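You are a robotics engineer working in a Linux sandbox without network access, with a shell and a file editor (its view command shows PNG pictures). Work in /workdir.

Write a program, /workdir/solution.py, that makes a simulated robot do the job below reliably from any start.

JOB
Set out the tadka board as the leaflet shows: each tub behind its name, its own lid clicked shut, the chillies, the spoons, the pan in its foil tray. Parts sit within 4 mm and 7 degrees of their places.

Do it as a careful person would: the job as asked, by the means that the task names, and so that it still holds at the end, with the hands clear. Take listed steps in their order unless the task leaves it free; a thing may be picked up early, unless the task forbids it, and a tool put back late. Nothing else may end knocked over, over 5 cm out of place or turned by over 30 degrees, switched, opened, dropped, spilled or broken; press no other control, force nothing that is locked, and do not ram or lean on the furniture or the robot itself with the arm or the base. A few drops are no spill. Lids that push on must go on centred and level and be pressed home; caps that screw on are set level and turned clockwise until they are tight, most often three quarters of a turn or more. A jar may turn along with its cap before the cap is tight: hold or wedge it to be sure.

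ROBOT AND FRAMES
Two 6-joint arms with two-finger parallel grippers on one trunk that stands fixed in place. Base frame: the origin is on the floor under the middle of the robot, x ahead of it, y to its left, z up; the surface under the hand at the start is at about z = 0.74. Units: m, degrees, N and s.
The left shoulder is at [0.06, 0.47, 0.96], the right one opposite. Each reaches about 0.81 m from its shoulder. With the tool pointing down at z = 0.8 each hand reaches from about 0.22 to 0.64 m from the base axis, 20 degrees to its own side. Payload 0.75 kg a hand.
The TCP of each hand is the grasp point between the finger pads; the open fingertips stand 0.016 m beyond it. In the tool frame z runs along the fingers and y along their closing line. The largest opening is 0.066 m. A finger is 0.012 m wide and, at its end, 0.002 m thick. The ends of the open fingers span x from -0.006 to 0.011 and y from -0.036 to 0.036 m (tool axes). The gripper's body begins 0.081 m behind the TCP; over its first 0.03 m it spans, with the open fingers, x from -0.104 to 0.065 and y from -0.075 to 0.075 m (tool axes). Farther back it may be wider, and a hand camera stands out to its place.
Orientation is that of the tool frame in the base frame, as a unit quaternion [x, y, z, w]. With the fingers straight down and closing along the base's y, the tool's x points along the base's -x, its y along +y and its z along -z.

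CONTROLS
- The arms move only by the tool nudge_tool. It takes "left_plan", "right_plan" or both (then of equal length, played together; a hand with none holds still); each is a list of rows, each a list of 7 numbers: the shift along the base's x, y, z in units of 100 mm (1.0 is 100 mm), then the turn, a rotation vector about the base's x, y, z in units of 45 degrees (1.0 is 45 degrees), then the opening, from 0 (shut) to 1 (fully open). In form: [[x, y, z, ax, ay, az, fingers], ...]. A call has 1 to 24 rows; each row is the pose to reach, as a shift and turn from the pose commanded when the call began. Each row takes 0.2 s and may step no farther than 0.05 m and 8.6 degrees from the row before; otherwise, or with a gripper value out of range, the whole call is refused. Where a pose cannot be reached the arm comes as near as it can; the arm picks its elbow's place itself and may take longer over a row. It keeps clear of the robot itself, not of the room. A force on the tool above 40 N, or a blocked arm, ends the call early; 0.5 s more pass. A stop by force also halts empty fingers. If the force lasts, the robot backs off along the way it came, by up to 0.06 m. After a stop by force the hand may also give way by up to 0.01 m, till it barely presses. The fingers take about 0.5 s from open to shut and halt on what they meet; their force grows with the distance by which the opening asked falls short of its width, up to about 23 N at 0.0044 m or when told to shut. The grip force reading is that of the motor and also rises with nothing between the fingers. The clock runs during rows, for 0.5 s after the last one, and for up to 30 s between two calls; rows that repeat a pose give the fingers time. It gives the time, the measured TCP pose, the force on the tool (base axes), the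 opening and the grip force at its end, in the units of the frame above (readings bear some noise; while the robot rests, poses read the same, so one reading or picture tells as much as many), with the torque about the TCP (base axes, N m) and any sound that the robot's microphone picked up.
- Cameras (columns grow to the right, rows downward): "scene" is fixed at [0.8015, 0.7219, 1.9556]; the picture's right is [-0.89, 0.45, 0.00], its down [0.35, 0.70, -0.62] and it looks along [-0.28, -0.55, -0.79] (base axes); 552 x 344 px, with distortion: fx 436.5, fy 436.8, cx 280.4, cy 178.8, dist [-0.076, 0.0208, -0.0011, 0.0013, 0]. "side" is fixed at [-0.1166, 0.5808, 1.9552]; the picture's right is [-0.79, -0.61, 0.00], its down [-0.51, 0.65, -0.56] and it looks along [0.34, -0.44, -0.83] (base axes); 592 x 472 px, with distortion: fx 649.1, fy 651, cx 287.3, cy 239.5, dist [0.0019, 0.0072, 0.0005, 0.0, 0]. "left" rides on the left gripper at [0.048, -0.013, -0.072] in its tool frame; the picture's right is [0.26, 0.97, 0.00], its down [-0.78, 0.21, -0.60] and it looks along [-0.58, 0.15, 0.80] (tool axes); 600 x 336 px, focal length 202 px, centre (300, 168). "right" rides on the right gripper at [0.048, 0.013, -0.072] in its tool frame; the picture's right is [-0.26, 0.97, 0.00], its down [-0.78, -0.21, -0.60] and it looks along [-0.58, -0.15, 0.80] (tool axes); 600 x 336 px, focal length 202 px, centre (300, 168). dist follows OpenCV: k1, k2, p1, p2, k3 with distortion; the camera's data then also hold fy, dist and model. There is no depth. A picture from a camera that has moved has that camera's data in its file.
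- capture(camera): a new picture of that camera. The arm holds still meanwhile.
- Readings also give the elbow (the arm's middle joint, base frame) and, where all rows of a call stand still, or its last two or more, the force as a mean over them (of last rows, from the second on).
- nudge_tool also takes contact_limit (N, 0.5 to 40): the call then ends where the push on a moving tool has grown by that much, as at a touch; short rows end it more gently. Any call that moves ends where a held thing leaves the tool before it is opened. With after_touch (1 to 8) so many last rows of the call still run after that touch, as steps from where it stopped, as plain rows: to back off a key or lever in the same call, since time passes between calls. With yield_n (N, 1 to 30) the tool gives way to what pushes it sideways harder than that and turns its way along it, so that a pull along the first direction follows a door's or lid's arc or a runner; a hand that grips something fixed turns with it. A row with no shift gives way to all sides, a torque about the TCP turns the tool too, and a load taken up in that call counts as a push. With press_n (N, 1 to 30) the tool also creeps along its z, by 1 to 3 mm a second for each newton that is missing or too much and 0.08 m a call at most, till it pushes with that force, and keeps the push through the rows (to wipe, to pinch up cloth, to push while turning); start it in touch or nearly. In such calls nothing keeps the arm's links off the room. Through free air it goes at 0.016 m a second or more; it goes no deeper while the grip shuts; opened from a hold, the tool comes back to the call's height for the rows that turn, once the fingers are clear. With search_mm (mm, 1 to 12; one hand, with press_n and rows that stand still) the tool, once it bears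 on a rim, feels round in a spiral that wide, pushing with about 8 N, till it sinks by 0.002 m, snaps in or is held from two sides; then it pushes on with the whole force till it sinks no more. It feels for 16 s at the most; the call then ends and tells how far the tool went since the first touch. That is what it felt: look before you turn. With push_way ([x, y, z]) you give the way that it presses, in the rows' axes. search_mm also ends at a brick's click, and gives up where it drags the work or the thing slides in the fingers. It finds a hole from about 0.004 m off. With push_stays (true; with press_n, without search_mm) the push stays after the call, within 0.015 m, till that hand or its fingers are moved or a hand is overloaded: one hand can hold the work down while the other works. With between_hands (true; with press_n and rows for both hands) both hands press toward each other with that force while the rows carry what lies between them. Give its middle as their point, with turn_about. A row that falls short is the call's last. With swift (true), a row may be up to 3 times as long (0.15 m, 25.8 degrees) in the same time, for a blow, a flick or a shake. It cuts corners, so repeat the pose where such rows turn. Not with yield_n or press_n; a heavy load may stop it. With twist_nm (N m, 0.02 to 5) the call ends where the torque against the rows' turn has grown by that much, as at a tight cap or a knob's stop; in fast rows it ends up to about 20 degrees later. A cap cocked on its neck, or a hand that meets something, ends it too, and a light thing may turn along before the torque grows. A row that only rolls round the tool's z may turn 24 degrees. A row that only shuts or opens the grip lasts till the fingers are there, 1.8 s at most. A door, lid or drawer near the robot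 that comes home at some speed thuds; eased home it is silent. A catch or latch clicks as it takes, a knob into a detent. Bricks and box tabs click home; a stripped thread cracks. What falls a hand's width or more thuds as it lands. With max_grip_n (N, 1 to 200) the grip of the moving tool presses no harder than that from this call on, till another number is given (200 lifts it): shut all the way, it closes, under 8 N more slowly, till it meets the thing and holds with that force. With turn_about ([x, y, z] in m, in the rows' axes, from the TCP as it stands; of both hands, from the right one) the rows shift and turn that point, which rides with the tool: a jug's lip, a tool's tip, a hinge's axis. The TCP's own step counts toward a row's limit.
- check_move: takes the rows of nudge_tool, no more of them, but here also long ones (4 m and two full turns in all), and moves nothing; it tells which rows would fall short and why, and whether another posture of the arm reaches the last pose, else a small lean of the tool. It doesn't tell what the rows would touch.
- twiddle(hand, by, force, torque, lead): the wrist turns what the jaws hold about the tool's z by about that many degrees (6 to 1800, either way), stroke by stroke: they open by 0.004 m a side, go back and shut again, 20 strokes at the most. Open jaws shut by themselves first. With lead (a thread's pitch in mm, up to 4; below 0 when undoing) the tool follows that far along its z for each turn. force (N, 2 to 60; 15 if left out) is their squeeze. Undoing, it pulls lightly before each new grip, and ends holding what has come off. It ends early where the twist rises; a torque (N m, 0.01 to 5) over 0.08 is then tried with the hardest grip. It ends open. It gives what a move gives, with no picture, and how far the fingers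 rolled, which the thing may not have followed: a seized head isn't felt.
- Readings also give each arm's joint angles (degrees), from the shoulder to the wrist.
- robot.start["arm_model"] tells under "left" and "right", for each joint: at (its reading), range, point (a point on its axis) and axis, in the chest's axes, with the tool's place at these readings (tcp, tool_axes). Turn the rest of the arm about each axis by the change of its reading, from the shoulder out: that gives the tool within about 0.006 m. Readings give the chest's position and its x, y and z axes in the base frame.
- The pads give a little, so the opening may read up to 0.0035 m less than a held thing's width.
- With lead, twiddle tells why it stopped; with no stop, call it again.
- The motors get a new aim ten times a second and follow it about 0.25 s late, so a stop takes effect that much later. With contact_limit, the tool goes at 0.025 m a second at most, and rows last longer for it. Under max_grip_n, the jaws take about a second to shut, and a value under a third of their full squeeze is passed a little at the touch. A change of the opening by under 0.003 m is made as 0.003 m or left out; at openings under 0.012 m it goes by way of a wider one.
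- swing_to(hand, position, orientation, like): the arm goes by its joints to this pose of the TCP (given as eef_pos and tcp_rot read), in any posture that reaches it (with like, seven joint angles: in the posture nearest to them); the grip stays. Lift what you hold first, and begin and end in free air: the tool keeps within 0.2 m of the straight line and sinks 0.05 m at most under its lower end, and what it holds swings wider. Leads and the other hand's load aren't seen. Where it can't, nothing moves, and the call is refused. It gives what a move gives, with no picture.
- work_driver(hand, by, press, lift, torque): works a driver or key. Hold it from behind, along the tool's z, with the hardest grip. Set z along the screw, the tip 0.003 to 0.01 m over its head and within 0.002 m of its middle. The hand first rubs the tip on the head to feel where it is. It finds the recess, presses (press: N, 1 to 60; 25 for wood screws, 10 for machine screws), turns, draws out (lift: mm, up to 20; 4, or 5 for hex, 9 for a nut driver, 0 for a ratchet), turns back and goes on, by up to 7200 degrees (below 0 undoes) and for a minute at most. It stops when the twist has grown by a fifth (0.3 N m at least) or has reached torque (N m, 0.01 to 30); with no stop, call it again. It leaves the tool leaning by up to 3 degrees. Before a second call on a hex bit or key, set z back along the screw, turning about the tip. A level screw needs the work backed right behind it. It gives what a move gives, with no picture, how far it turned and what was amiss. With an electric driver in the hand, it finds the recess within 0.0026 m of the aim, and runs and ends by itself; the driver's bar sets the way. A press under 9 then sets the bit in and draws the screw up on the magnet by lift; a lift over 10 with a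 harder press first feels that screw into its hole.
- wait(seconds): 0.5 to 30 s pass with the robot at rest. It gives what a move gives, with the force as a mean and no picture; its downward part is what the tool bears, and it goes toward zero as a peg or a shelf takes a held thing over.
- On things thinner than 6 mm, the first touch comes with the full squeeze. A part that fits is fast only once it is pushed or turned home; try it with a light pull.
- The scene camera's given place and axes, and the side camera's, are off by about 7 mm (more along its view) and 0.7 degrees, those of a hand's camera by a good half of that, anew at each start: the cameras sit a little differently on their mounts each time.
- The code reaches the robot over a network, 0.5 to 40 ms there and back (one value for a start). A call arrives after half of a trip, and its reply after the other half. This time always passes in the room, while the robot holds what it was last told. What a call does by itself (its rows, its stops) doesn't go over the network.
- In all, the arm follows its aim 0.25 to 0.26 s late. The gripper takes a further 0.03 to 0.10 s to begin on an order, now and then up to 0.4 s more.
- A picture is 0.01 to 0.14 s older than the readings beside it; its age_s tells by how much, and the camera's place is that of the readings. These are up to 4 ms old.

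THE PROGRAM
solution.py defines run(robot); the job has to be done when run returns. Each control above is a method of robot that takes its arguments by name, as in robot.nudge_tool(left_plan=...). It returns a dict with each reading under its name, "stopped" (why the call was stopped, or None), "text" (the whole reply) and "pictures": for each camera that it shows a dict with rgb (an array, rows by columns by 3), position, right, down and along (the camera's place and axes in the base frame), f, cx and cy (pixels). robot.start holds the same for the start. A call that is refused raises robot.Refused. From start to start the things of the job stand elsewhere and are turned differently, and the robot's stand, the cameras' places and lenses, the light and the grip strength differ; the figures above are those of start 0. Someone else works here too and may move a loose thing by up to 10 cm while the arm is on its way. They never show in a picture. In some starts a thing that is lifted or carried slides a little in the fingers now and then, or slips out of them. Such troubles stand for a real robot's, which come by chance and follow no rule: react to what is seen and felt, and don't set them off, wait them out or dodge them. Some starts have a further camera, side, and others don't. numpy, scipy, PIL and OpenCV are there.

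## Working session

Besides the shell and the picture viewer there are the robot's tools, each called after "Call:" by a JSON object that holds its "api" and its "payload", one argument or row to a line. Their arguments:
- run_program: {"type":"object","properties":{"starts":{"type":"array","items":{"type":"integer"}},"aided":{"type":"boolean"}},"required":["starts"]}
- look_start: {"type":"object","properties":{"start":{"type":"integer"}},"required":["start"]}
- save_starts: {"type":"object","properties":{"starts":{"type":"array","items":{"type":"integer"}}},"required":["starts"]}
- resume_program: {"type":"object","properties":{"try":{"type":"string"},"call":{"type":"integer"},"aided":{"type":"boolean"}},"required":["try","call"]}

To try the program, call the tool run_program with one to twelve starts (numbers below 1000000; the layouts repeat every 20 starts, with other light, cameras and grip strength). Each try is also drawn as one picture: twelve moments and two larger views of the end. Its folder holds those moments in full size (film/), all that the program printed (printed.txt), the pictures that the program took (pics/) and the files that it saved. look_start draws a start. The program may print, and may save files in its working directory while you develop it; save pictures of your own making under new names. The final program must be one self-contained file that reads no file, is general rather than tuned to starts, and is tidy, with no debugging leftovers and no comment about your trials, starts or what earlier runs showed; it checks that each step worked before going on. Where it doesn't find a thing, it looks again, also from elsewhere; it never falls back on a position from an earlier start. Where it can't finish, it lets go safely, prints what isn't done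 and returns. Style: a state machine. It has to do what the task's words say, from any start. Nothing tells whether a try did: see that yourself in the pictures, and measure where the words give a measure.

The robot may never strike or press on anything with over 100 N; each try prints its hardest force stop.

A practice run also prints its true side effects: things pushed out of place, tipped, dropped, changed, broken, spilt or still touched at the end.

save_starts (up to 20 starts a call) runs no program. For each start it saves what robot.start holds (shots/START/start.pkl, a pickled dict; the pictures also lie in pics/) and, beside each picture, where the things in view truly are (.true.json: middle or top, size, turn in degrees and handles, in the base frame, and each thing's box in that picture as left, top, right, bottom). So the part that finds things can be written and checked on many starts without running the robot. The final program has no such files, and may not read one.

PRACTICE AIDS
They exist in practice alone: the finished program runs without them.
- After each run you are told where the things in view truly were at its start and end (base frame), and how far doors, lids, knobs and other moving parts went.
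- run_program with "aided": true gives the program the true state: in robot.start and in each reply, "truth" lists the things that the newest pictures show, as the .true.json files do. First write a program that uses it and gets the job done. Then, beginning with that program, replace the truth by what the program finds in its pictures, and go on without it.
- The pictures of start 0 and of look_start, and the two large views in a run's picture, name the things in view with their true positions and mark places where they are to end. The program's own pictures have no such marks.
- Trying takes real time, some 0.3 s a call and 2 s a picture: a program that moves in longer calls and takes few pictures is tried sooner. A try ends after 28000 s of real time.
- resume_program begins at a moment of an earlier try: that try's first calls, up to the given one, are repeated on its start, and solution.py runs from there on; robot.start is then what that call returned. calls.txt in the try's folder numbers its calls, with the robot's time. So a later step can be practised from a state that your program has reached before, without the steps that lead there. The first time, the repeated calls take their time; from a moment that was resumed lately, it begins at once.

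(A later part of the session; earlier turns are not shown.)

Call:
{"api": "run_program", "payload": {
  "starts": [220,221,222,223,225,227,228,229,231,233,236,237],
  "aided": true
}}

```text
start 220: the program ran to its end; ended at 700 s after 355 calls; force stops 0; side effects: none; picture: runs/083_start220/film.png
truly, at the start (base frame, m): tadka board middle [0.444, -0.033, 0.771], turned -92.0 degrees; ghee tub middle [0.54, -0.243, 0.773], turned -62.0 degrees; hing tub middle [0.477, -0.245, 0.773], turned -90.0 degrees; cumin tub middle [0.56, -0.391, 0.773], turned 8.0 degrees; mustard tub middle [0.477, -0.325, 0.773], turned -90.0 degrees; garlic tub middle [0.477, -0.405, 0.773], turned -90.0 degrees; turmeric tub middle [0.557, -0.325, 0.773], turned -90.0 degrees; large ghee spoon middle [0.573, 0.24, 0.818], turned -85.0 degrees; medium cumin spoon middle [0.561, 0.343, 0.811], turned -85.0 degrees; small hing spoon middle [0.563, 0.291, 0.806], turned -85.0 degrees; foil drip tray middle [0.455, 0.338, 0.762], turned -85.0 degrees; black tadka pan middle [0.333, 0.282, 0.77], turned -77.0 degrees; whole chilli middle [0.401, 0.198, 0.755], turned -94.0 degrees; whole chilli middle [0.453, 0.202, 0.755], turned -85.0 degrees; whole chilli middle [0.505, 0.207, 0.755], turned -76.0 degrees; yellow lid middle [0.317, -0.325, 0.755], turned 90.0 degrees
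truly, at the end (base frame, m): tadka board middle [0.444, -0.033, 0.771], turned -92.0 degrees; ghee tub middle [0.805, -0.391, 0.761], turned 136.0 degrees; hing tub middle [0.534, -0.145, 0.776], turned -93.0 degrees; cumin tub middle [0.456, -0.07, 0.776], turned -90.0 degrees; mustard tub middle [0.453, -0.142, 0.776], turned -92.0 degrees; garlic tub middle [0.376, -0.067, 0.776], turned -93.0 degrees; turmeric tub middle [0.373, -0.141, 0.776], turned 86.0 degrees; large ghee spoon middle [0.573, 0.24, 0.818], turned -85.0 degrees; medium cumin spoon middle [0.561, 0.343, 0.811], turned -85.0 degrees; small hing spoon middle [0.563, 0.291, 0.806], turned -85.0 degrees; foil drip tray middle [0.455, 0.338, 0.762], turned -85.0 degrees; black tadka pan middle [0.333, 0.282, 0.77], turned -77.0 degrees; whole chilli middle [0.401, 0.198, 0.755], turned -94.0 degrees; whole chilli middle [0.453, 0.202, 0.755], turned -85.0 degrees; whole chilli middle [0.505, 0.207, 0.755], turned -76.0 degrees; yellow lid middle [0.317, -0.325, 0.755], turned 90.0 degrees

start 221: the program ran to its end; ended at 1289 s after 554 calls; force stops 0; side effects: none; picture: runs/083_start221/film.png
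truly, at the start (base frame, m): tadka board middle [0.483, 0.029, 0.771], turned -87.0 degrees; ghee tub middle [0.607, -0.195, 0.773], turned -90.0 degrees; hing tub middle [0.527, -0.195, 0.773], turned -90.0 degrees; cumin tub middle [0.607, -0.355, 0.773], turned -90.0 degrees; mustard tub middle [0.527, -0.275, 0.773], turned -90.0 degrees; garlic tub middle [0.539, -0.364, 0.773], turned 158.0 degrees; turmeric tub middle [0.596, -0.288, 0.773], turned 118.0 degrees; large ghee spoon middle [0.609, 0.313, 0.818], turned -92.0 degrees; medium cumin spoon middle [0.61, 0.417, 0.811], turned -92.0 degrees; small hing spoon middle [0.606, 0.365, 0.806], turned -92.0 degrees; foil drip tray middle [0.505, 0.426, 0.762], turned -92.0 degrees; black tadka pan middle [0.377, 0.386, 0.77], turned -84.0 degrees; whole chilli middle [0.433, 0.294, 0.755], turned -101.0 degrees; whole chilli middle [0.485, 0.291, 0.755], turned -92.0 degrees; whole chilli middle [0.538, 0.289, 0.755], turned -83.0 degrees; yellow lid middle [0.367, -0.275, 0.755], turned 90.0 degrees
truly, at the end (base frame, m): tadka board middle [0.408, 0.004, 0.771], turned -89.0 degrees; ghee tub middle [0.501, -0.032, 0.776], turned -90.0 degrees; hing tub middle [0.516, -0.188, 0.77], turned -178.0 degrees; cumin tub middle [0.421, -0.033, 0.776], turned -88.0 degrees; mustard tub middle [0.422, -0.105, 0.776], turned -90.0 degrees; garlic tub middle [0.388, -0.241, 0.77], turned 106.0 degrees; turmeric tub middle [0.341, -0.106, 0.776], turned -89.0 degrees; large ghee spoon middle [0.609, 0.313, 0.818], turned -92.0 degrees; medium cumin spoon middle [0.61, 0.417, 0.811], turned -92.0 degrees; small hing spoon middle [0.606, 0.365, 0.806], turned -92.0 degrees; foil drip tray middle [0.505,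 0.426, 0.762], turned -92.0 degrees; black tadka pan middle [0.377, 0.386, 0.77], turned -84.0 degrees; whole chilli middle [0.433, 0.294, 0.755], turned -101.0 degrees; whole chilli middle [0.485, 0.291, 0.755], turned -92.0 degrees; whole chilli middle [0.538, 0.289, 0.755], turned -83.0 degrees; yellow lid middle [0.363, -0.288, 0.755], turned 95.0 degrees

start 222: the program ran to its end; ended at 533 s after 307 calls; force stops 0; side effects: none; picture: runs/083_start222/film.png
truly, at the start (base frame, m): tadka board middle [0.525, 0.026, 0.771], turned -90.0 degrees; ghee tub middle [0.617, -0.189, 0.773], turned -91.0 degrees; hing tub middle [0.537, -0.188, 0.773], turned -91.0 degrees; cumin tub middle [0.628, -0.351, 0.773], turned -24.0 degrees; mustard tub middle [0.519, -0.265, 0.773], turned -79.0 degrees; garlic tub middle [0.532, -0.335, 0.773], turned 97.0 degrees; turmeric tub middle [0.615, -0.269, 0.773], turned -91.0 degrees; large ghee spoon middle [0.626, 0.305, 0.818], turned -85.0 degrees; medium cumin spoon middle [0.614, 0.408, 0.811], turned -85.0 degrees; small hing spoon middle [0.616, 0.356, 0.806], turned -85.0 degrees; foil drip tray middle [0.509, 0.403, 0.762], turned -85.0 degrees; black tadka pan middle [0.387, 0.347, 0.77], turned -77.0 degrees; whole chilli middle [0.454, 0.263, 0.755], turned -94.0 degrees; whole chilli middle [0.506, 0.267, 0.755], turned -85.0 degrees; whole chilli middle [0.559, 0.272, 0.755], turned -76.0 degrees; yellow lid middle [0.375, -0.265, 0.755], turned 89.0 degrees
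truly, at the end (base frame, m): tadka board middle [0.418, 0.013, 0.771], turned -89.0 degrees; ghee tub middle [0.512, -0.023, 0.776], turned -89.0 degrees; hing tub middle [0.513, -0.095, 0.776], turned -88.0 degrees; cumin tub middle [0.432, -0.023, 0.776], turned -88.0 degrees; mustard tub middle [0.431, -0.096, 0.776], turned -91.0 degrees; garlic tub middle [0.351, -0.025, 0.776], turned -90.0 degrees; turmeric tub middle [0.35, -0.098, 0.776], turned -90.0 degrees; large ghee spoon middle [0.626, 0.305, 0.818], turned -85.0 degrees; medium cumin spoon middle [0.614, 0.408, 0.811], turned -85.0 degrees; small hing spoon middle [0.616, 0.356, 0.806], turned -85.0 degrees; foil drip tray middle [0.509, 0.403, 0.762], turned -85.0 degrees; black tadka pan middle [0.387, 0.347, 0.77], turned -77.0 degrees; whole chilli middle [0.454, 0.263, 0.755], turned -94.0 degrees; whole chilli middle [0.506, 0.267, 0.755], turned -85.0 degrees; whole chilli middle [0.559, 0.272, 0.755], turned -76.0 degrees; yellow lid middle [0.376, -0.265, 0.755], turned 89.0 degrees

start 223: the program ran to its end; ended at 492 s after 307 calls; force stops 0; side effects: none; picture: runs/083_start223/film.png
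truly, at the start (base frame, m): tadka board middle [0.54, 0.015, 0.771], turned -90.0 degrees; ghee tub middle [0.597, -0.182, 0.773], turned 69.0 degrees; hing tub middle [0.517, -0.19, 0.773], turned -26.0 degrees; cumin tub middle [0.607, -0.355, 0.773], turned -90.0 degrees; mustard tub middle [0.527, -0.275, 0.773], turned -90.0 degrees; garlic tub middle [0.527, -0.355, 0.773], turned -90.0 degrees; turmeric tub middle [0.607, -0.275, 0.773], turned -90.0 degrees; large ghee spoon middle [0.617, 0.27, 0.818], turned -88.0 degrees; medium cumin spoon middle [0.611, 0.374, 0.811], turned -88.0 degrees; small hing spoon middle [0.61, 0.322, 0.806], turned -88.0 degrees; foil drip tray middle [0.505, 0.375, 0.762], turned -88.0 degrees; black tadka pan middle [0.38, 0.326, 0.77], turned -80.0 degrees; whole chilli middle [0.443, 0.238, 0.755], turned -97.0 degrees; whole chilli middle [0.495, 0.239, 0.755], turned -88.0 degrees; whole chilli middle [0.548, 0.241, 0.755], turned -79.0 degrees; yellow lid middle [0.38, -0.278, 0.755], turned 94.0 degrees
truly, at the end (base frame, m): tadka board middle [0.415, 0.002, 0.771], turned -90.0 degrees; ghee tub middle [0.508, -0.035, 0.776], turned -91.0 degrees; hing tub middle [0.509, -0.108, 0.776], turned -88.0 degrees; cumin tub middle [0.429, -0.035, 0.776], turned -88.0 degrees; mustard tub middle [0.427, -0.107, 0.776], turned -92.0 degrees; garlic tub middle [0.348, -0.038, 0.776], turned -91.0 degrees; turmeric tub middle [0.348, -0.108, 0.776], turned -88.0 degrees; large ghee spoon middle [0.617, 0.27, 0.818], turned -88.0 degrees; medium cumin spoon middle [0.611, 0.374, 0.811], turned -88.0 degrees; small hing spoon middle [0.61, 0.322, 0.806], turned -88.0 degrees; foil drip tray middle [0.505, 0.375,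 0.762], turned -88.0 degrees; black tadka pan middle [0.38, 0.326, 0.77], turned -80.0 degrees; whole chilli middle [0.443, 0.238, 0.755], turned -97.0 degrees; whole chilli middle [0.495, 0.239, 0.755], turned -88.0 degrees; whole chilli middle [0.548, 0.241, 0.755], turned -79.0 degrees; yellow lid middle [0.38, -0.278, 0.755], turned 94.0 degrees

start 225: the program ran to its end; ended at 993 s after 446 calls; force stops 0; side effects: none; picture: runs/083_start225/film.png
truly, at the start (base frame, m): tadka board middle [0.411, 0.019, 0.771], turned -88.0 degrees; ghee tub middle [0.557, -0.195, 0.773], turned -90.0 degrees; hing tub middle [0.477, -0.195, 0.773], turned -90.0 degrees; cumin tub middle [0.557, -0.355, 0.773], turned -90.0 degrees; mustard tub middle [0.477, -0.275, 0.773], turned -90.0 degrees; garlic tub middle [0.476, -0.341, 0.773], turned 32.0 degrees; turmeric tub middle [0.568, -0.278, 0.773], turned 163.0 degrees; large ghee spoon middle [0.576, 0.284, 0.818], turned -89.0 degrees; medium cumin spoon middle [0.571, 0.388, 0.811], turned -89.0 degrees; small hing spoon middle [0.57, 0.336, 0.806], turned -89.0 degrees; foil drip tray middle [0.466, 0.39, 0.762], turned -89.0 degrees; black tadka pan middle [0.34, 0.344, 0.77], turned -81.0 degrees; whole chilli middle [0.401, 0.255, 0.755], turned -98.0 degrees; whole chilli middle [0.454, 0.255, 0.755], turned -89.0 degrees; whole chilli middle [0.506, 0.256, 0.755], turned -80.0 degrees; yellow lid middle [0.317, -0.275, 0.755], turned 90.0 degrees
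truly, at the end (base frame, m): tadka board middle [0.411, 0.019, 0.771], turned -88.0 degrees; ghee tub middle [0.616, 0.195, 0.761], turned 96.0 degrees; hing tub middle [0.508, -0.087, 0.776], turned -87.0 degrees; cumin tub middle [0.425, -0.018, 0.776], turned -87.0 degrees; mustard tub middle [0.787, -0.356, 0.761], turned 156.0 degrees; garlic tub middle [0.345, -0.02, 0.776], turned -89.0 degrees; turmeric tub middle [0.348, -0.092, 0.776], turned -87.0 degrees; large ghee spoon middle [0.576, 0.284, 0.818], turned -89.0 degrees; medium cumin spoon middle [0.571, 0.388, 0.811], turned -89.0 degrees; small hing spoon middle [0.57, 0.336, 0.806], turned -89.0 degrees; foil drip tray middle [0.466, 0.39, 0.762], turned -89.0 degrees; black tadka pan middle [0.34, 0.344, 0.77], turned -81.0 degrees; whole chilli middle [0.401, 0.255, 0.755], turned -98.0 degrees; whole chilli middle [0.454, 0.255, 0.755], turned -89.0 degrees; whole chilli middle [0.506, 0.256, 0.755], turned -80.0 degrees; yellow lid middle [0.317, -0.275, 0.755], turned 90.0 degrees

start 227: the program ran to its end; ended at 860 s after 409 calls; force stops 0; side effects: none; picture: runs/083_start227/film.png
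truly, at the start (base frame, m): tadka board middle [0.439, 0.025, 0.771], turned -89.0 degrees; ghee tub middle [0.557, -0.203, 0.773], turned -93.0 degrees; hing tub middle [0.469, -0.184, 0.773], turned -69.0 degrees; cumin tub middle [0.548, -0.363, 0.773], turned -93.0 degrees; mustard tub middle [0.473, -0.279, 0.773], turned -93.0 degrees; garlic tub middle [0.469, -0.359, 0.773], turned -93.0 degrees; turmeric tub middle [0.553, -0.283, 0.773], turned -93.0 degrees; large ghee spoon middle [0.556, 0.291, 0.818], turned -88.0 degrees; medium cumin spoon middle [0.55, 0.395, 0.811], turned -88.0 degrees; small hing spoon middle [0.549, 0.343, 0.806], turned -88.0 degrees; foil drip tray middle [0.445, 0.396, 0.762], turned -88.0 degrees; black tadka pan middle [0.32, 0.347, 0.77], turned -80.0 degrees; whole chilli middle [0.382, 0.259, 0.755], turned -97.0 degrees; whole chilli middle [0.434, 0.26, 0.755], turned -88.0 degrees; whole chilli middle [0.487, 0.262, 0.755], turned -79.0 degrees; yellow lid middle [0.313, -0.27, 0.755], turned 87.0 degrees
truly, at the end (base frame, m): tadka board middle [0.439, 0.025, 0.771], turned -89.0 degrees; ghee tub middle [0.531, -0.01, 0.776], turned -87.0 degrees; hing tub middle [0.534, -0.082, 0.776], turned -88.0 degrees; cumin tub middle [0.72, -0.276, 0.761], turned -62.0 degrees; mustard tub middle [0.471, -0.146, 0.77], turned -127.0 degrees; garlic tub middle [0.372, -0.013, 0.776], turned -90.0 degrees; turmeric tub middle [0.373, -0.087, 0.776], turned -88.0 degrees; large ghee spoon middle [0.556, 0.291, 0.818], turned -88.0 degrees; medium cumin spoon middle [0.55, 0.395, 0.811], turned -88.0 degrees; small hing spoon middle [0.549, 0.343, 0.806], turned -88.0 degrees; foil drip tray middle [0.445, 0.396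, 0.762], turned -88.0 degrees; black tadka pan middle [0.32, 0.347, 0.77], turned -80.0 degrees; whole chilli middle [0.382, 0.259, 0.755], turned -97.0 degrees; whole chilli middle [0.434, 0.26, 0.755], turned -88.0 degrees; whole chilli middle [0.487, 0.262, 0.755], turned -79.0 degrees; yellow lid middle [0.313, -0.27, 0.755], turned 87.0 degrees

start 228: the program ran to its end; ended at 1170 s after 561 calls; force stops 1, the hardest at 42 N; side effects: none; picture: runs/083_start228/film.png
truly, at the start (base frame, m): tadka board middle [0.479, -0.022, 0.771], turned -90.0 degrees; ghee tub middle [0.557, -0.245, 0.773], turned -90.0 degrees; hing tub middle [0.497, -0.23, 0.773], turned -161.0 degrees; cumin tub middle [0.572, -0.411, 0.773], turned 138.0 degrees; mustard tub middle [0.477, -0.325, 0.773], turned -90.0 degrees; garlic tub middle [0.477, -0.405, 0.773], turned -90.0 degrees; turmeric tub middle [0.573, -0.311, 0.773], turned 171.0 degrees; large ghee spoon middle [0.567, 0.215, 0.818], turned -94.0 degrees; medium cumin spoon middle [0.572, 0.319, 0.811], turned -94.0 degrees; small hing spoon middle [0.566, 0.267, 0.806], turned -94.0 degrees; foil drip tray middle [0.467, 0.331, 0.762], turned -94.0 degrees; black tadka pan middle [0.338, 0.296, 0.77], turned -86.0 degrees; whole chilli middle [0.39, 0.202, 0.755], turned -103.0 degrees; whole chilli middle [0.443, 0.197, 0.755], turned -94.0 degrees; whole chilli middle [0.495, 0.193, 0.755], turned -85.0 degrees; yellow lid middle [0.317, -0.325, 0.755], turned 90.0 degrees
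truly, at the end (base frame, m): tadka board middle [0.413, -0.008, 0.771], turned -89.0 degrees; ghee tub middle [0.505, -0.044, 0.776], turned -90.0 degrees; hing tub middle [0.501, -0.184, 0.769], turned -125.0 degrees; cumin tub middle [0.426, -0.044, 0.776], turned -88.0 degrees; mustard tub middle [0.425, -0.117, 0.776], turned -90.0 degrees; garlic tub middle [0.342, -0.122, 0.78], turned -92.0 degrees; turmeric tub middle [0.803, -0.391, 0.761], turned 153.0 degrees; large ghee spoon middle [0.567, 0.215, 0.818], turned -94.0 degrees; medium cumin spoon middle [0.572, 0.319, 0.811], turned -94.0 degrees; small hing spoon middle [0.566, 0.267, 0.806], turned -94.0 degrees; foil drip tray middle [0.467, 0.331, 0.762], turned -94.0 degrees; black tadka pan middle [0.338, 0.296, 0.77], turned -86.0 degrees; whole chilli middle [0.39, 0.202, 0.755], turned -103.0 degrees; whole chilli middle [0.443, 0.197, 0.755], turned -94.0 degrees; whole chilli middle [0.495, 0.193, 0.755], turned -85.0 degrees; yellow lid middle [0.317, -0.325, 0.755], turned 90.0 degrees

start 229: the program ran to its end; ended at 708 s after 379 calls; force stops 0; side effects: none; picture: runs/083_start229/film.png
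truly, at the start (base frame, m): tadka board middle [0.51, -0.031, 0.771], turned -88.0 degrees; ghee tub middle [0.607, -0.245, 0.773], turned -90.0 degrees; hing tub middle [0.527, -0.245, 0.773], turned -90.0 degrees; cumin tub middle [0.607, -0.405, 0.773], turned -90.0 degrees; mustard tub middle [0.527, -0.325, 0.773], turned -90.0 degrees; garlic tub middle [0.527, -0.405, 0.773], turned -90.0 degrees; turmeric tub middle [0.592, -0.314, 0.773], turned -94.0 degrees; large ghee spoon middle [0.622, 0.218, 0.818], turned -94.0 degrees; medium cumin spoon middle [0.625, 0.322, 0.811], turned -94.0 degrees; small hing spoon middle [0.62, 0.271, 0.806], turned -94.0 degrees; foil drip tray middle [0.52, 0.333, 0.762], turned -94.0 degrees; black tadka pan middle [0.391, 0.296, 0.77], turned -86.0 degrees; whole chilli middle [0.446, 0.202, 0.755], turned -103.0 degrees; whole chilli middle [0.498, 0.199, 0.755], turned -94.0 degrees; whole chilli middle [0.555, 0.19, 0.755], turned 117.0 degrees; yellow lid middle [0.367, -0.325, 0.755], turned 90.0 degrees
truly, at the end (base frame, m): tadka board middle [0.427, -0.014, 0.771], turned -90.0 degrees; ghee tub middle [0.517, -0.181, 0.761], turned 90.0 degrees; hing tub middle [0.52, -0.123, 0.776], turned -89.0 degrees; cumin tub middle [0.439, -0.05, 0.776], turned -88.0 degrees; mustard tub middle [0.439, -0.123, 0.776], turned -92.0 degrees; garlic tub middle [0.36, -0.051, 0.776], turned -91.0 degrees; turmeric tub middle [0.361, -0.122, 0.776], turned -89.0 degrees; large ghee spoon middle [0.622, 0.218, 0.818], turned -94.0 degrees; medium cumin spoon middle [0.625, 0.322, 0.811], turned -94.0 degrees; small hing spoon middle [0.62, 0.271, 0.806], turned -94.0 degrees; foil drip tray middle [0.52, 0.333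, 0.762], turned -94.0 degrees; black tadka pan middle [0.391, 0.296, 0.77], turned -86.0 degrees; whole chilli middle [0.446, 0.202, 0.755], turned -103.0 degrees; whole chilli middle [0.498, 0.199, 0.755], turned -94.0 degrees; whole chilli middle [0.555, 0.19, 0.755], turned 117.0 degrees; yellow lid middle [0.362, -0.329, 0.755], turned 92.0 degrees

start 231: the program ran to its end; ended at 803 s after 386 calls; force stops 0; side effects: none; picture: runs/083_start231/film.png
truly, at the start (base frame, m): tadka board middle [0.455, -0.073, 0.771], turned -90.0 degrees; ghee tub middle [0.579, -0.28, 0.773], turned -90.0 degrees; hing tub middle [0.499, -0.28, 0.773], turned -90.0 degrees; cumin tub middle [0.579, -0.44, 0.773], turned -90.0 degrees; mustard tub middle [0.499, -0.36, 0.773], turned -90.0 degrees; garlic tub middle [0.499, -0.44, 0.773], turned -90.0 degrees; turmeric tub middle [0.579, -0.36, 0.773], turned -90.0 degrees; large ghee spoon middle [0.559, 0.217, 0.818], turned -88.0 degrees; medium cumin spoon middle [0.553, 0.32, 0.811], turned -88.0 degrees; small hing spoon middle [0.553, 0.268, 0.806], turned -88.0 degrees; foil drip tray middle [0.447, 0.321, 0.762], turned -88.0 degrees; black tadka pan middle [0.323, 0.271, 0.77], turned -80.0 degrees; whole chilli middle [0.386, 0.183, 0.755], turned -97.0 degrees; whole chilli middle [0.438, 0.185, 0.755], turned -88.0 degrees; whole chilli middle [0.491, 0.187, 0.755], turned -79.0 degrees; yellow lid middle [0.349, -0.349, 0.755], turned -90.0 degrees
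truly, at the end (base frame, m): tadka board middle [0.414, -0.032, 0.771], turned -91.0 degrees; ghee tub middle [0.635, -0.142, 0.761], turned -92.0 degrees; hing tub middle [0.505, -0.144, 0.776], turned -90.0 degrees; cumin tub middle [0.426, -0.069, 0.776], turned -89.0 degrees; mustard tub middle [0.425, -0.14, 0.776], turned -92.0 degrees; garlic tub middle [0.346, -0.068, 0.776], turned -91.0 degrees; turmeric tub middle [0.337, -0.133, 0.781], turned -103.0 degrees; large ghee spoon middle [0.559, 0.217, 0.818], turned -88.0 degrees; medium cumin spoon middle [0.553, 0.32, 0.811], turned -88.0 degrees; small hing spoon middle [0.553, 0.268, 0.806], turned -88.0 degrees; foil drip tray middle [0.447, 0.321, 0.762], turned -88.0 degrees; black tadka pan middle [0.323, 0.271, 0.77], turned -80.0 degrees; whole chilli middle [0.386, 0.183, 0.755], turned -97.0 degrees; whole chilli middle [0.438, 0.185, 0.755], turned -88.0 degrees; whole chilli middle [0.491, 0.187, 0.755], turned -79.0 degrees; yellow lid middle [0.349, -0.349, 0.755], turned -90.0 degrees

start 233: the program ran to its end; ended at 1055 s after 461 calls; force stops 0; side effects: none; picture: runs/083_start233/film.png
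truly, at the start (base frame, m): tadka board middle [0.464, 0.018, 0.771], turned -93.0 degrees; ghee tub middle [0.557, -0.195, 0.773], turned -90.0 degrees; hing tub middle [0.477, -0.195, 0.773], turned -90.0 degrees; cumin tub middle [0.576, -0.364, 0.773], turned -120.0 degrees; mustard tub middle [0.477, -0.275, 0.773], turned -90.0 degrees; garlic tub middle [0.477, -0.355, 0.773], turned -90.0 degrees; turmeric tub middle [0.566, -0.26, 0.773], turned -47.0 degrees; large ghee spoon middle [0.58, 0.288, 0.818], turned -89.0 degrees; medium cumin spoon middle [0.574, 0.392, 0.811], turned -89.0 degrees; small hing spoon middle [0.573, 0.34, 0.806], turned -89.0 degrees; foil drip tray middle [0.469, 0.394, 0.762], turned -89.0 degrees; black tadka pan middle [0.344, 0.346, 0.77], turned -81.0 degrees; whole chilli middle [0.405, 0.258, 0.755], turned -98.0 degrees; whole chilli middle [0.458, 0.259, 0.755], turned -89.0 degrees; whole chilli middle [0.51, 0.26, 0.755], turned -80.0 degrees; yellow lid middle [0.317, -0.275, 0.755], turned 90.0 degrees
truly, at the end (base frame, m): tadka board middle [0.409, 0.009, 0.771], turned -90.0 degrees; ghee tub middle [0.502, -0.028, 0.776], turned -89.0 degrees; hing tub middle [0.502, -0.1, 0.776], turned -88.0 degrees; cumin tub middle [0.546, -0.157, 0.77], turned 114.0 degrees; mustard tub middle [0.42, -0.101, 0.776], turned -89.0 degrees; garlic tub middle [0.483, -0.333, 0.773], turned 30.0 degrees; turmeric tub middle [0.497, -0.184, 0.77], turned -24.0 degrees; large ghee spoon middle [0.58, 0.288, 0.818], turned -89.0 degrees; medium cumin spoon middle [0.574, 0.392, 0.811], turned -89.0 degrees; small hing spoon middle [0.573, 0.34, 0.806], turned -89.0 degrees; foil drip tray middle [0.469, 0.394, 0.762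], turned -89.0 degrees; black tadka pan middle [0.344, 0.346, 0.77], turned -81.0 degrees; whole chilli middle [0.405, 0.258, 0.755], turned -98.0 degrees; whole chilli middle [0.458, 0.259, 0.755], turned -89.0 degrees; whole chilli middle [0.51, 0.26, 0.755], turned -80.0 degrees; yellow lid middle [0.317, -0.275, 0.755], turned 90.0 degrees

start 236: the program ran to its end; ended at 676 s after 346 calls; force stops 0; side effects: none; picture: runs/083_start236/film.png
truly, at the start (base frame, m): tadka board middle [0.468, 0.032, 0.771], turned -89.0 degrees; ghee tub middle [0.568, -0.199, 0.773], turned -91.0 degrees; hing tub middle [0.469, -0.2, 0.773], turned -169.0 degrees; cumin tub middle [0.564, -0.359, 0.773], turned -91.0 degrees; mustard tub middle [0.486, -0.278, 0.773], turned -91.0 degrees; garlic tub middle [0.484, -0.357, 0.773], turned -91.0 degrees; turmeric tub middle [0.557, -0.266, 0.773], turned 49.0 degrees; large ghee spoon middle [0.552, 0.276, 0.818], turned -91.0 degrees; medium cumin spoon middle [0.551, 0.38, 0.811], turned -91.0 degrees; small hing spoon middle [0.548, 0.328, 0.806], turned -91.0 degrees; foil drip tray middle [0.445, 0.385, 0.762], turned -91.0 degrees; black tadka pan middle [0.318, 0.342, 0.77], turned -83.0 degrees; whole chilli middle [0.377, 0.252, 0.755], turned -100.0 degrees; whole chilli middle [0.429, 0.251, 0.755], turned -91.0 degrees; whole chilli middle [0.482, 0.25, 0.755], turned -82.0 degrees; yellow lid middle [0.326, -0.274, 0.755], turned 89.0 degrees
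truly, at the end (base frame, m): tadka board middle [0.406, 0.01, 0.771], turned -90.0 degrees; ghee tub middle [0.499, -0.027, 0.776], turned -91.0 degrees; hing tub middle [0.499, -0.099, 0.776], turned -89.0 degrees; cumin tub middle [0.418, -0.028, 0.776], turned -90.0 degrees; mustard tub middle [0.417, -0.099, 0.776], turned -91.0 degrees; garlic tub middle [0.339, -0.028, 0.776], turned -92.0 degrees; turmeric tub middle [0.332, -0.093, 0.78], turned -98.0 degrees; large ghee spoon middle [0.552, 0.276, 0.818], turned -91.0 degrees; medium cumin spoon middle [0.551, 0.38, 0.811], turned -91.0 degrees; small hing spoon middle [0.548, 0.328, 0.806], turned -91.0 degrees; foil drip tray middle [0.445, 0.385, 0.762], turned -91.0 degrees; black tadka pan middle [0.318, 0.342, 0.77], turned -83.0 degrees; whole chilli middle [0.377, 0.252, 0.755], turned -100.0 degrees; whole chilli middle [0.429, 0.251, 0.755], turned -91.0 degrees; whole chilli middle [0.482, 0.25, 0.755], turned -82.0 degrees; yellow lid middle [0.326, -0.274, 0.755], turned 89.0 degrees

start 237: the program ran to its end; ended at 742 s after 406 calls; force stops 0; side effects: none; picture: runs/083_start237/film.png
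truly, at the start (base frame, m): tadka board middle [0.485, -0.03, 0.771], turned -93.0 degrees; ghee tub middle [0.607, -0.245, 0.773], turned -90.0 degrees; hing tub middle [0.533, -0.255, 0.773], turned -15.0 degrees; cumin tub middle [0.607, -0.405, 0.773], turned -90.0 degrees; mustard tub middle [0.527, -0.325, 0.773], turned -90.0 degrees; garlic tub middle [0.527, -0.405, 0.773], turned -90.0 degrees; turmeric tub middle [0.618, -0.327, 0.773], turned -98.0 degrees; large ghee spoon middle [0.621, 0.26, 0.818], turned -87.0 degrees; medium cumin spoon middle [0.612, 0.364, 0.811], turned -87.0 degrees; small hing spoon middle [0.612, 0.312, 0.806], turned -87.0 degrees; foil drip tray middle [0.506, 0.361, 0.762], turned -87.0 degrees; black tadka pan middle [0.383, 0.309, 0.77], turned -79.0 degrees; whole chilli middle [0.448, 0.223, 0.755], turned -96.0 degrees; whole chilli middle [0.51, 0.22, 0.755], turned -98.0 degrees; whole chilli middle [0.552, 0.229, 0.755], turned -78.0 degrees; yellow lid middle [0.367, -0.325, 0.755], turned 90.0 degrees
truly, at the end (base frame, m): tadka board middle [0.43, -0.024, 0.771], turned -94.0 degrees; ghee tub middle [0.52, -0.067, 0.776], turned -94.0 degrees; hing tub middle [0.516, -0.141, 0.776], turned -95.0 degrees; cumin tub middle [0.441, -0.063, 0.776], turned -91.0 degrees; mustard tub middle [0.435, -0.135, 0.776], turned -94.0 degrees; garlic tub middle [0.36, -0.059, 0.776], turned -95.0 degrees; turmeric tub middle [0.355, -0.129, 0.776], turned -93.0 degrees; large ghee spoon middle [0.621, 0.26, 0.818], turned -87.0 degrees; medium cumin spoon middle [0.612, 0.364, 0.811], turned -87.0 degrees; small hing spoon middle [0.612, 0.312, 0.806], turned -87.0 degrees; foil drip tray middle [0.506, 0.361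, 0.762], turned -87.0 degrees; black tadka pan middle [0.383, 0.309, 0.77], turned -79.0 degrees; whole chilli middle [0.448, 0.223, 0.755], turned -96.0 degrees; whole chilli middle [0.51, 0.22, 0.755], turned -98.0 degrees; whole chilli middle [0.552, 0.229, 0.755], turned -78.0 degrees; yellow lid middle [0.367, -0.325, 0.755], turned 90.0 degrees
```

```bash
cd /workdir; cd dev; python3 drops.py 083 | cut -c1-200
```

```text
tub 220 garlic z819 [ 439 -224  773] y-50 t0 found1 APPROACH1 GRASP1
tub 220 ghee z797 [ 805 -391  761] y136 t90 none2 found3 no grasp will 7
tub 220 turmeric z826 [ 556 -277  770] y-15 t90 found1 APPROACH2 GRASP2
tub 221 garlic z827 [ 389 -241  770] y106 t89 found3 no grasp will 7
tub 221 ghee z783 [ 573 -168  773] y-90 t0 found1 APPROACH1 GRASP1
tub 221 hing z819 [ 516 -188  770] y-178 t90 found27 APPROACH26
tub 222 garlic z829 [ 379 -169  770] y-107 t90 found1 APPROACH5 GRASP3
tub 222 hing z791 [ 533 -175  773] y-90 t0 found1 APPROACH1 GRASP1
tub 222 turmeric z826 [349 -94 783] y-95 t37 found1 APPROACH1 GRASP1
tub 223 cumin z820 [ 559 -218  773] y-75 t0 found1 APPROACH1 GRASP1
tub 223 ghee z776 [ 588 -190  773] y31 t0 found1 APPROACH2 GRASP2
tub 223 hing z792 [ 499 -239  770] y-46 t89 found1 APPROACH4 GRASP2
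tub 225 garlic z820 [ 464 -237  770] y57 t90 found2 APPROACH3 GRASP3 stopped in row1
tub 225 ghee z790 [616 195 761] y96 t90 none3 found3 no grasp will 7
tub 225 mustard z788 [ 441 -310  770] y124 t90 found3 APPROACH4 GRASP2 stopped in row1 none2 no grasp will 4
tub 227 cumin z822 [ 720 -276  761] y-62 t90 none3 found3 no grasp will 7
tub 227 mustard z794 [ 471 -146  770] y-127 t57 found3 APPROACH3 none3
tub 227 turmeric z817 [ 394 -114  790] y-90 t0 found1 APPROACH1 GRASP1
tub 228 cumin z826 [ 458 -132  790] y-120 t0 found1 APPROACH5 GRASP1
tub 228 garlic z824 [ 370 -123  790] y-91 t0 found4 APPROACH1 no grasp will 7 none3
tub 228 hing z795 [ 500 -184  769] y-125 t20 none3
tub 229 cumin z821 [ 400 -305  770] y44 t90 found1 APPROACH3 GRASP2
tub 229 garlic z830 [ 394 -128  790] y-91 t0 found1 APPROACH3 GRASP1
tub 229 ghee z785 [ 573 -277  770] y-57 t90 found4 no grasp will 7 none1
tub 231 garlic z821 [ 379 -157  790] y-89 t0 found1 APPROACH2 GRASP1
tub 231 ghee z787 [ 635 -142  761] y-92 t90 stopped in row1 found3 no grasp will 7
tub 231 turmeric z826 [ 337 -133  781] y-103 t61 found3 no grasp will 7 none1
tub 233 cumin z824 [ 541 -157  770] y107 t90 found3 no grasp will 7
tub 233 garlic z818 [ 345 -170  770] y-122 t89 found1 APPROACH26 GRASP1
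tub 233 turmeric z825 [ 496 -185  770] y6 t89 found3 APPROACH1 GRASP1 no grasp will 6
tub 236 cumin z825 [ 573 -175  770] y-97 t90 found1 APPROACH3 GRASP3
tub 236 hing z785 [ 499 -101  776] y-79 t0 found1 APPROACH1 GRASP1
tub 236 turmeric z827 [332 -93 780] y-98 t63 found3 no grasp will 7
tub 237 garlic z820 [ 456 -285  780] y-90 t37 none1 found1 APPROACH1 GRASP1
tub 237 hing z788 [ 506 -284  770] y-51 t90 found2 APPROACH5 GRASP2 no grasp will 1
tub 237 mustard z826 [ 535 -228  770] y-61 t90 found1 APPROACH3 GRASP3
```

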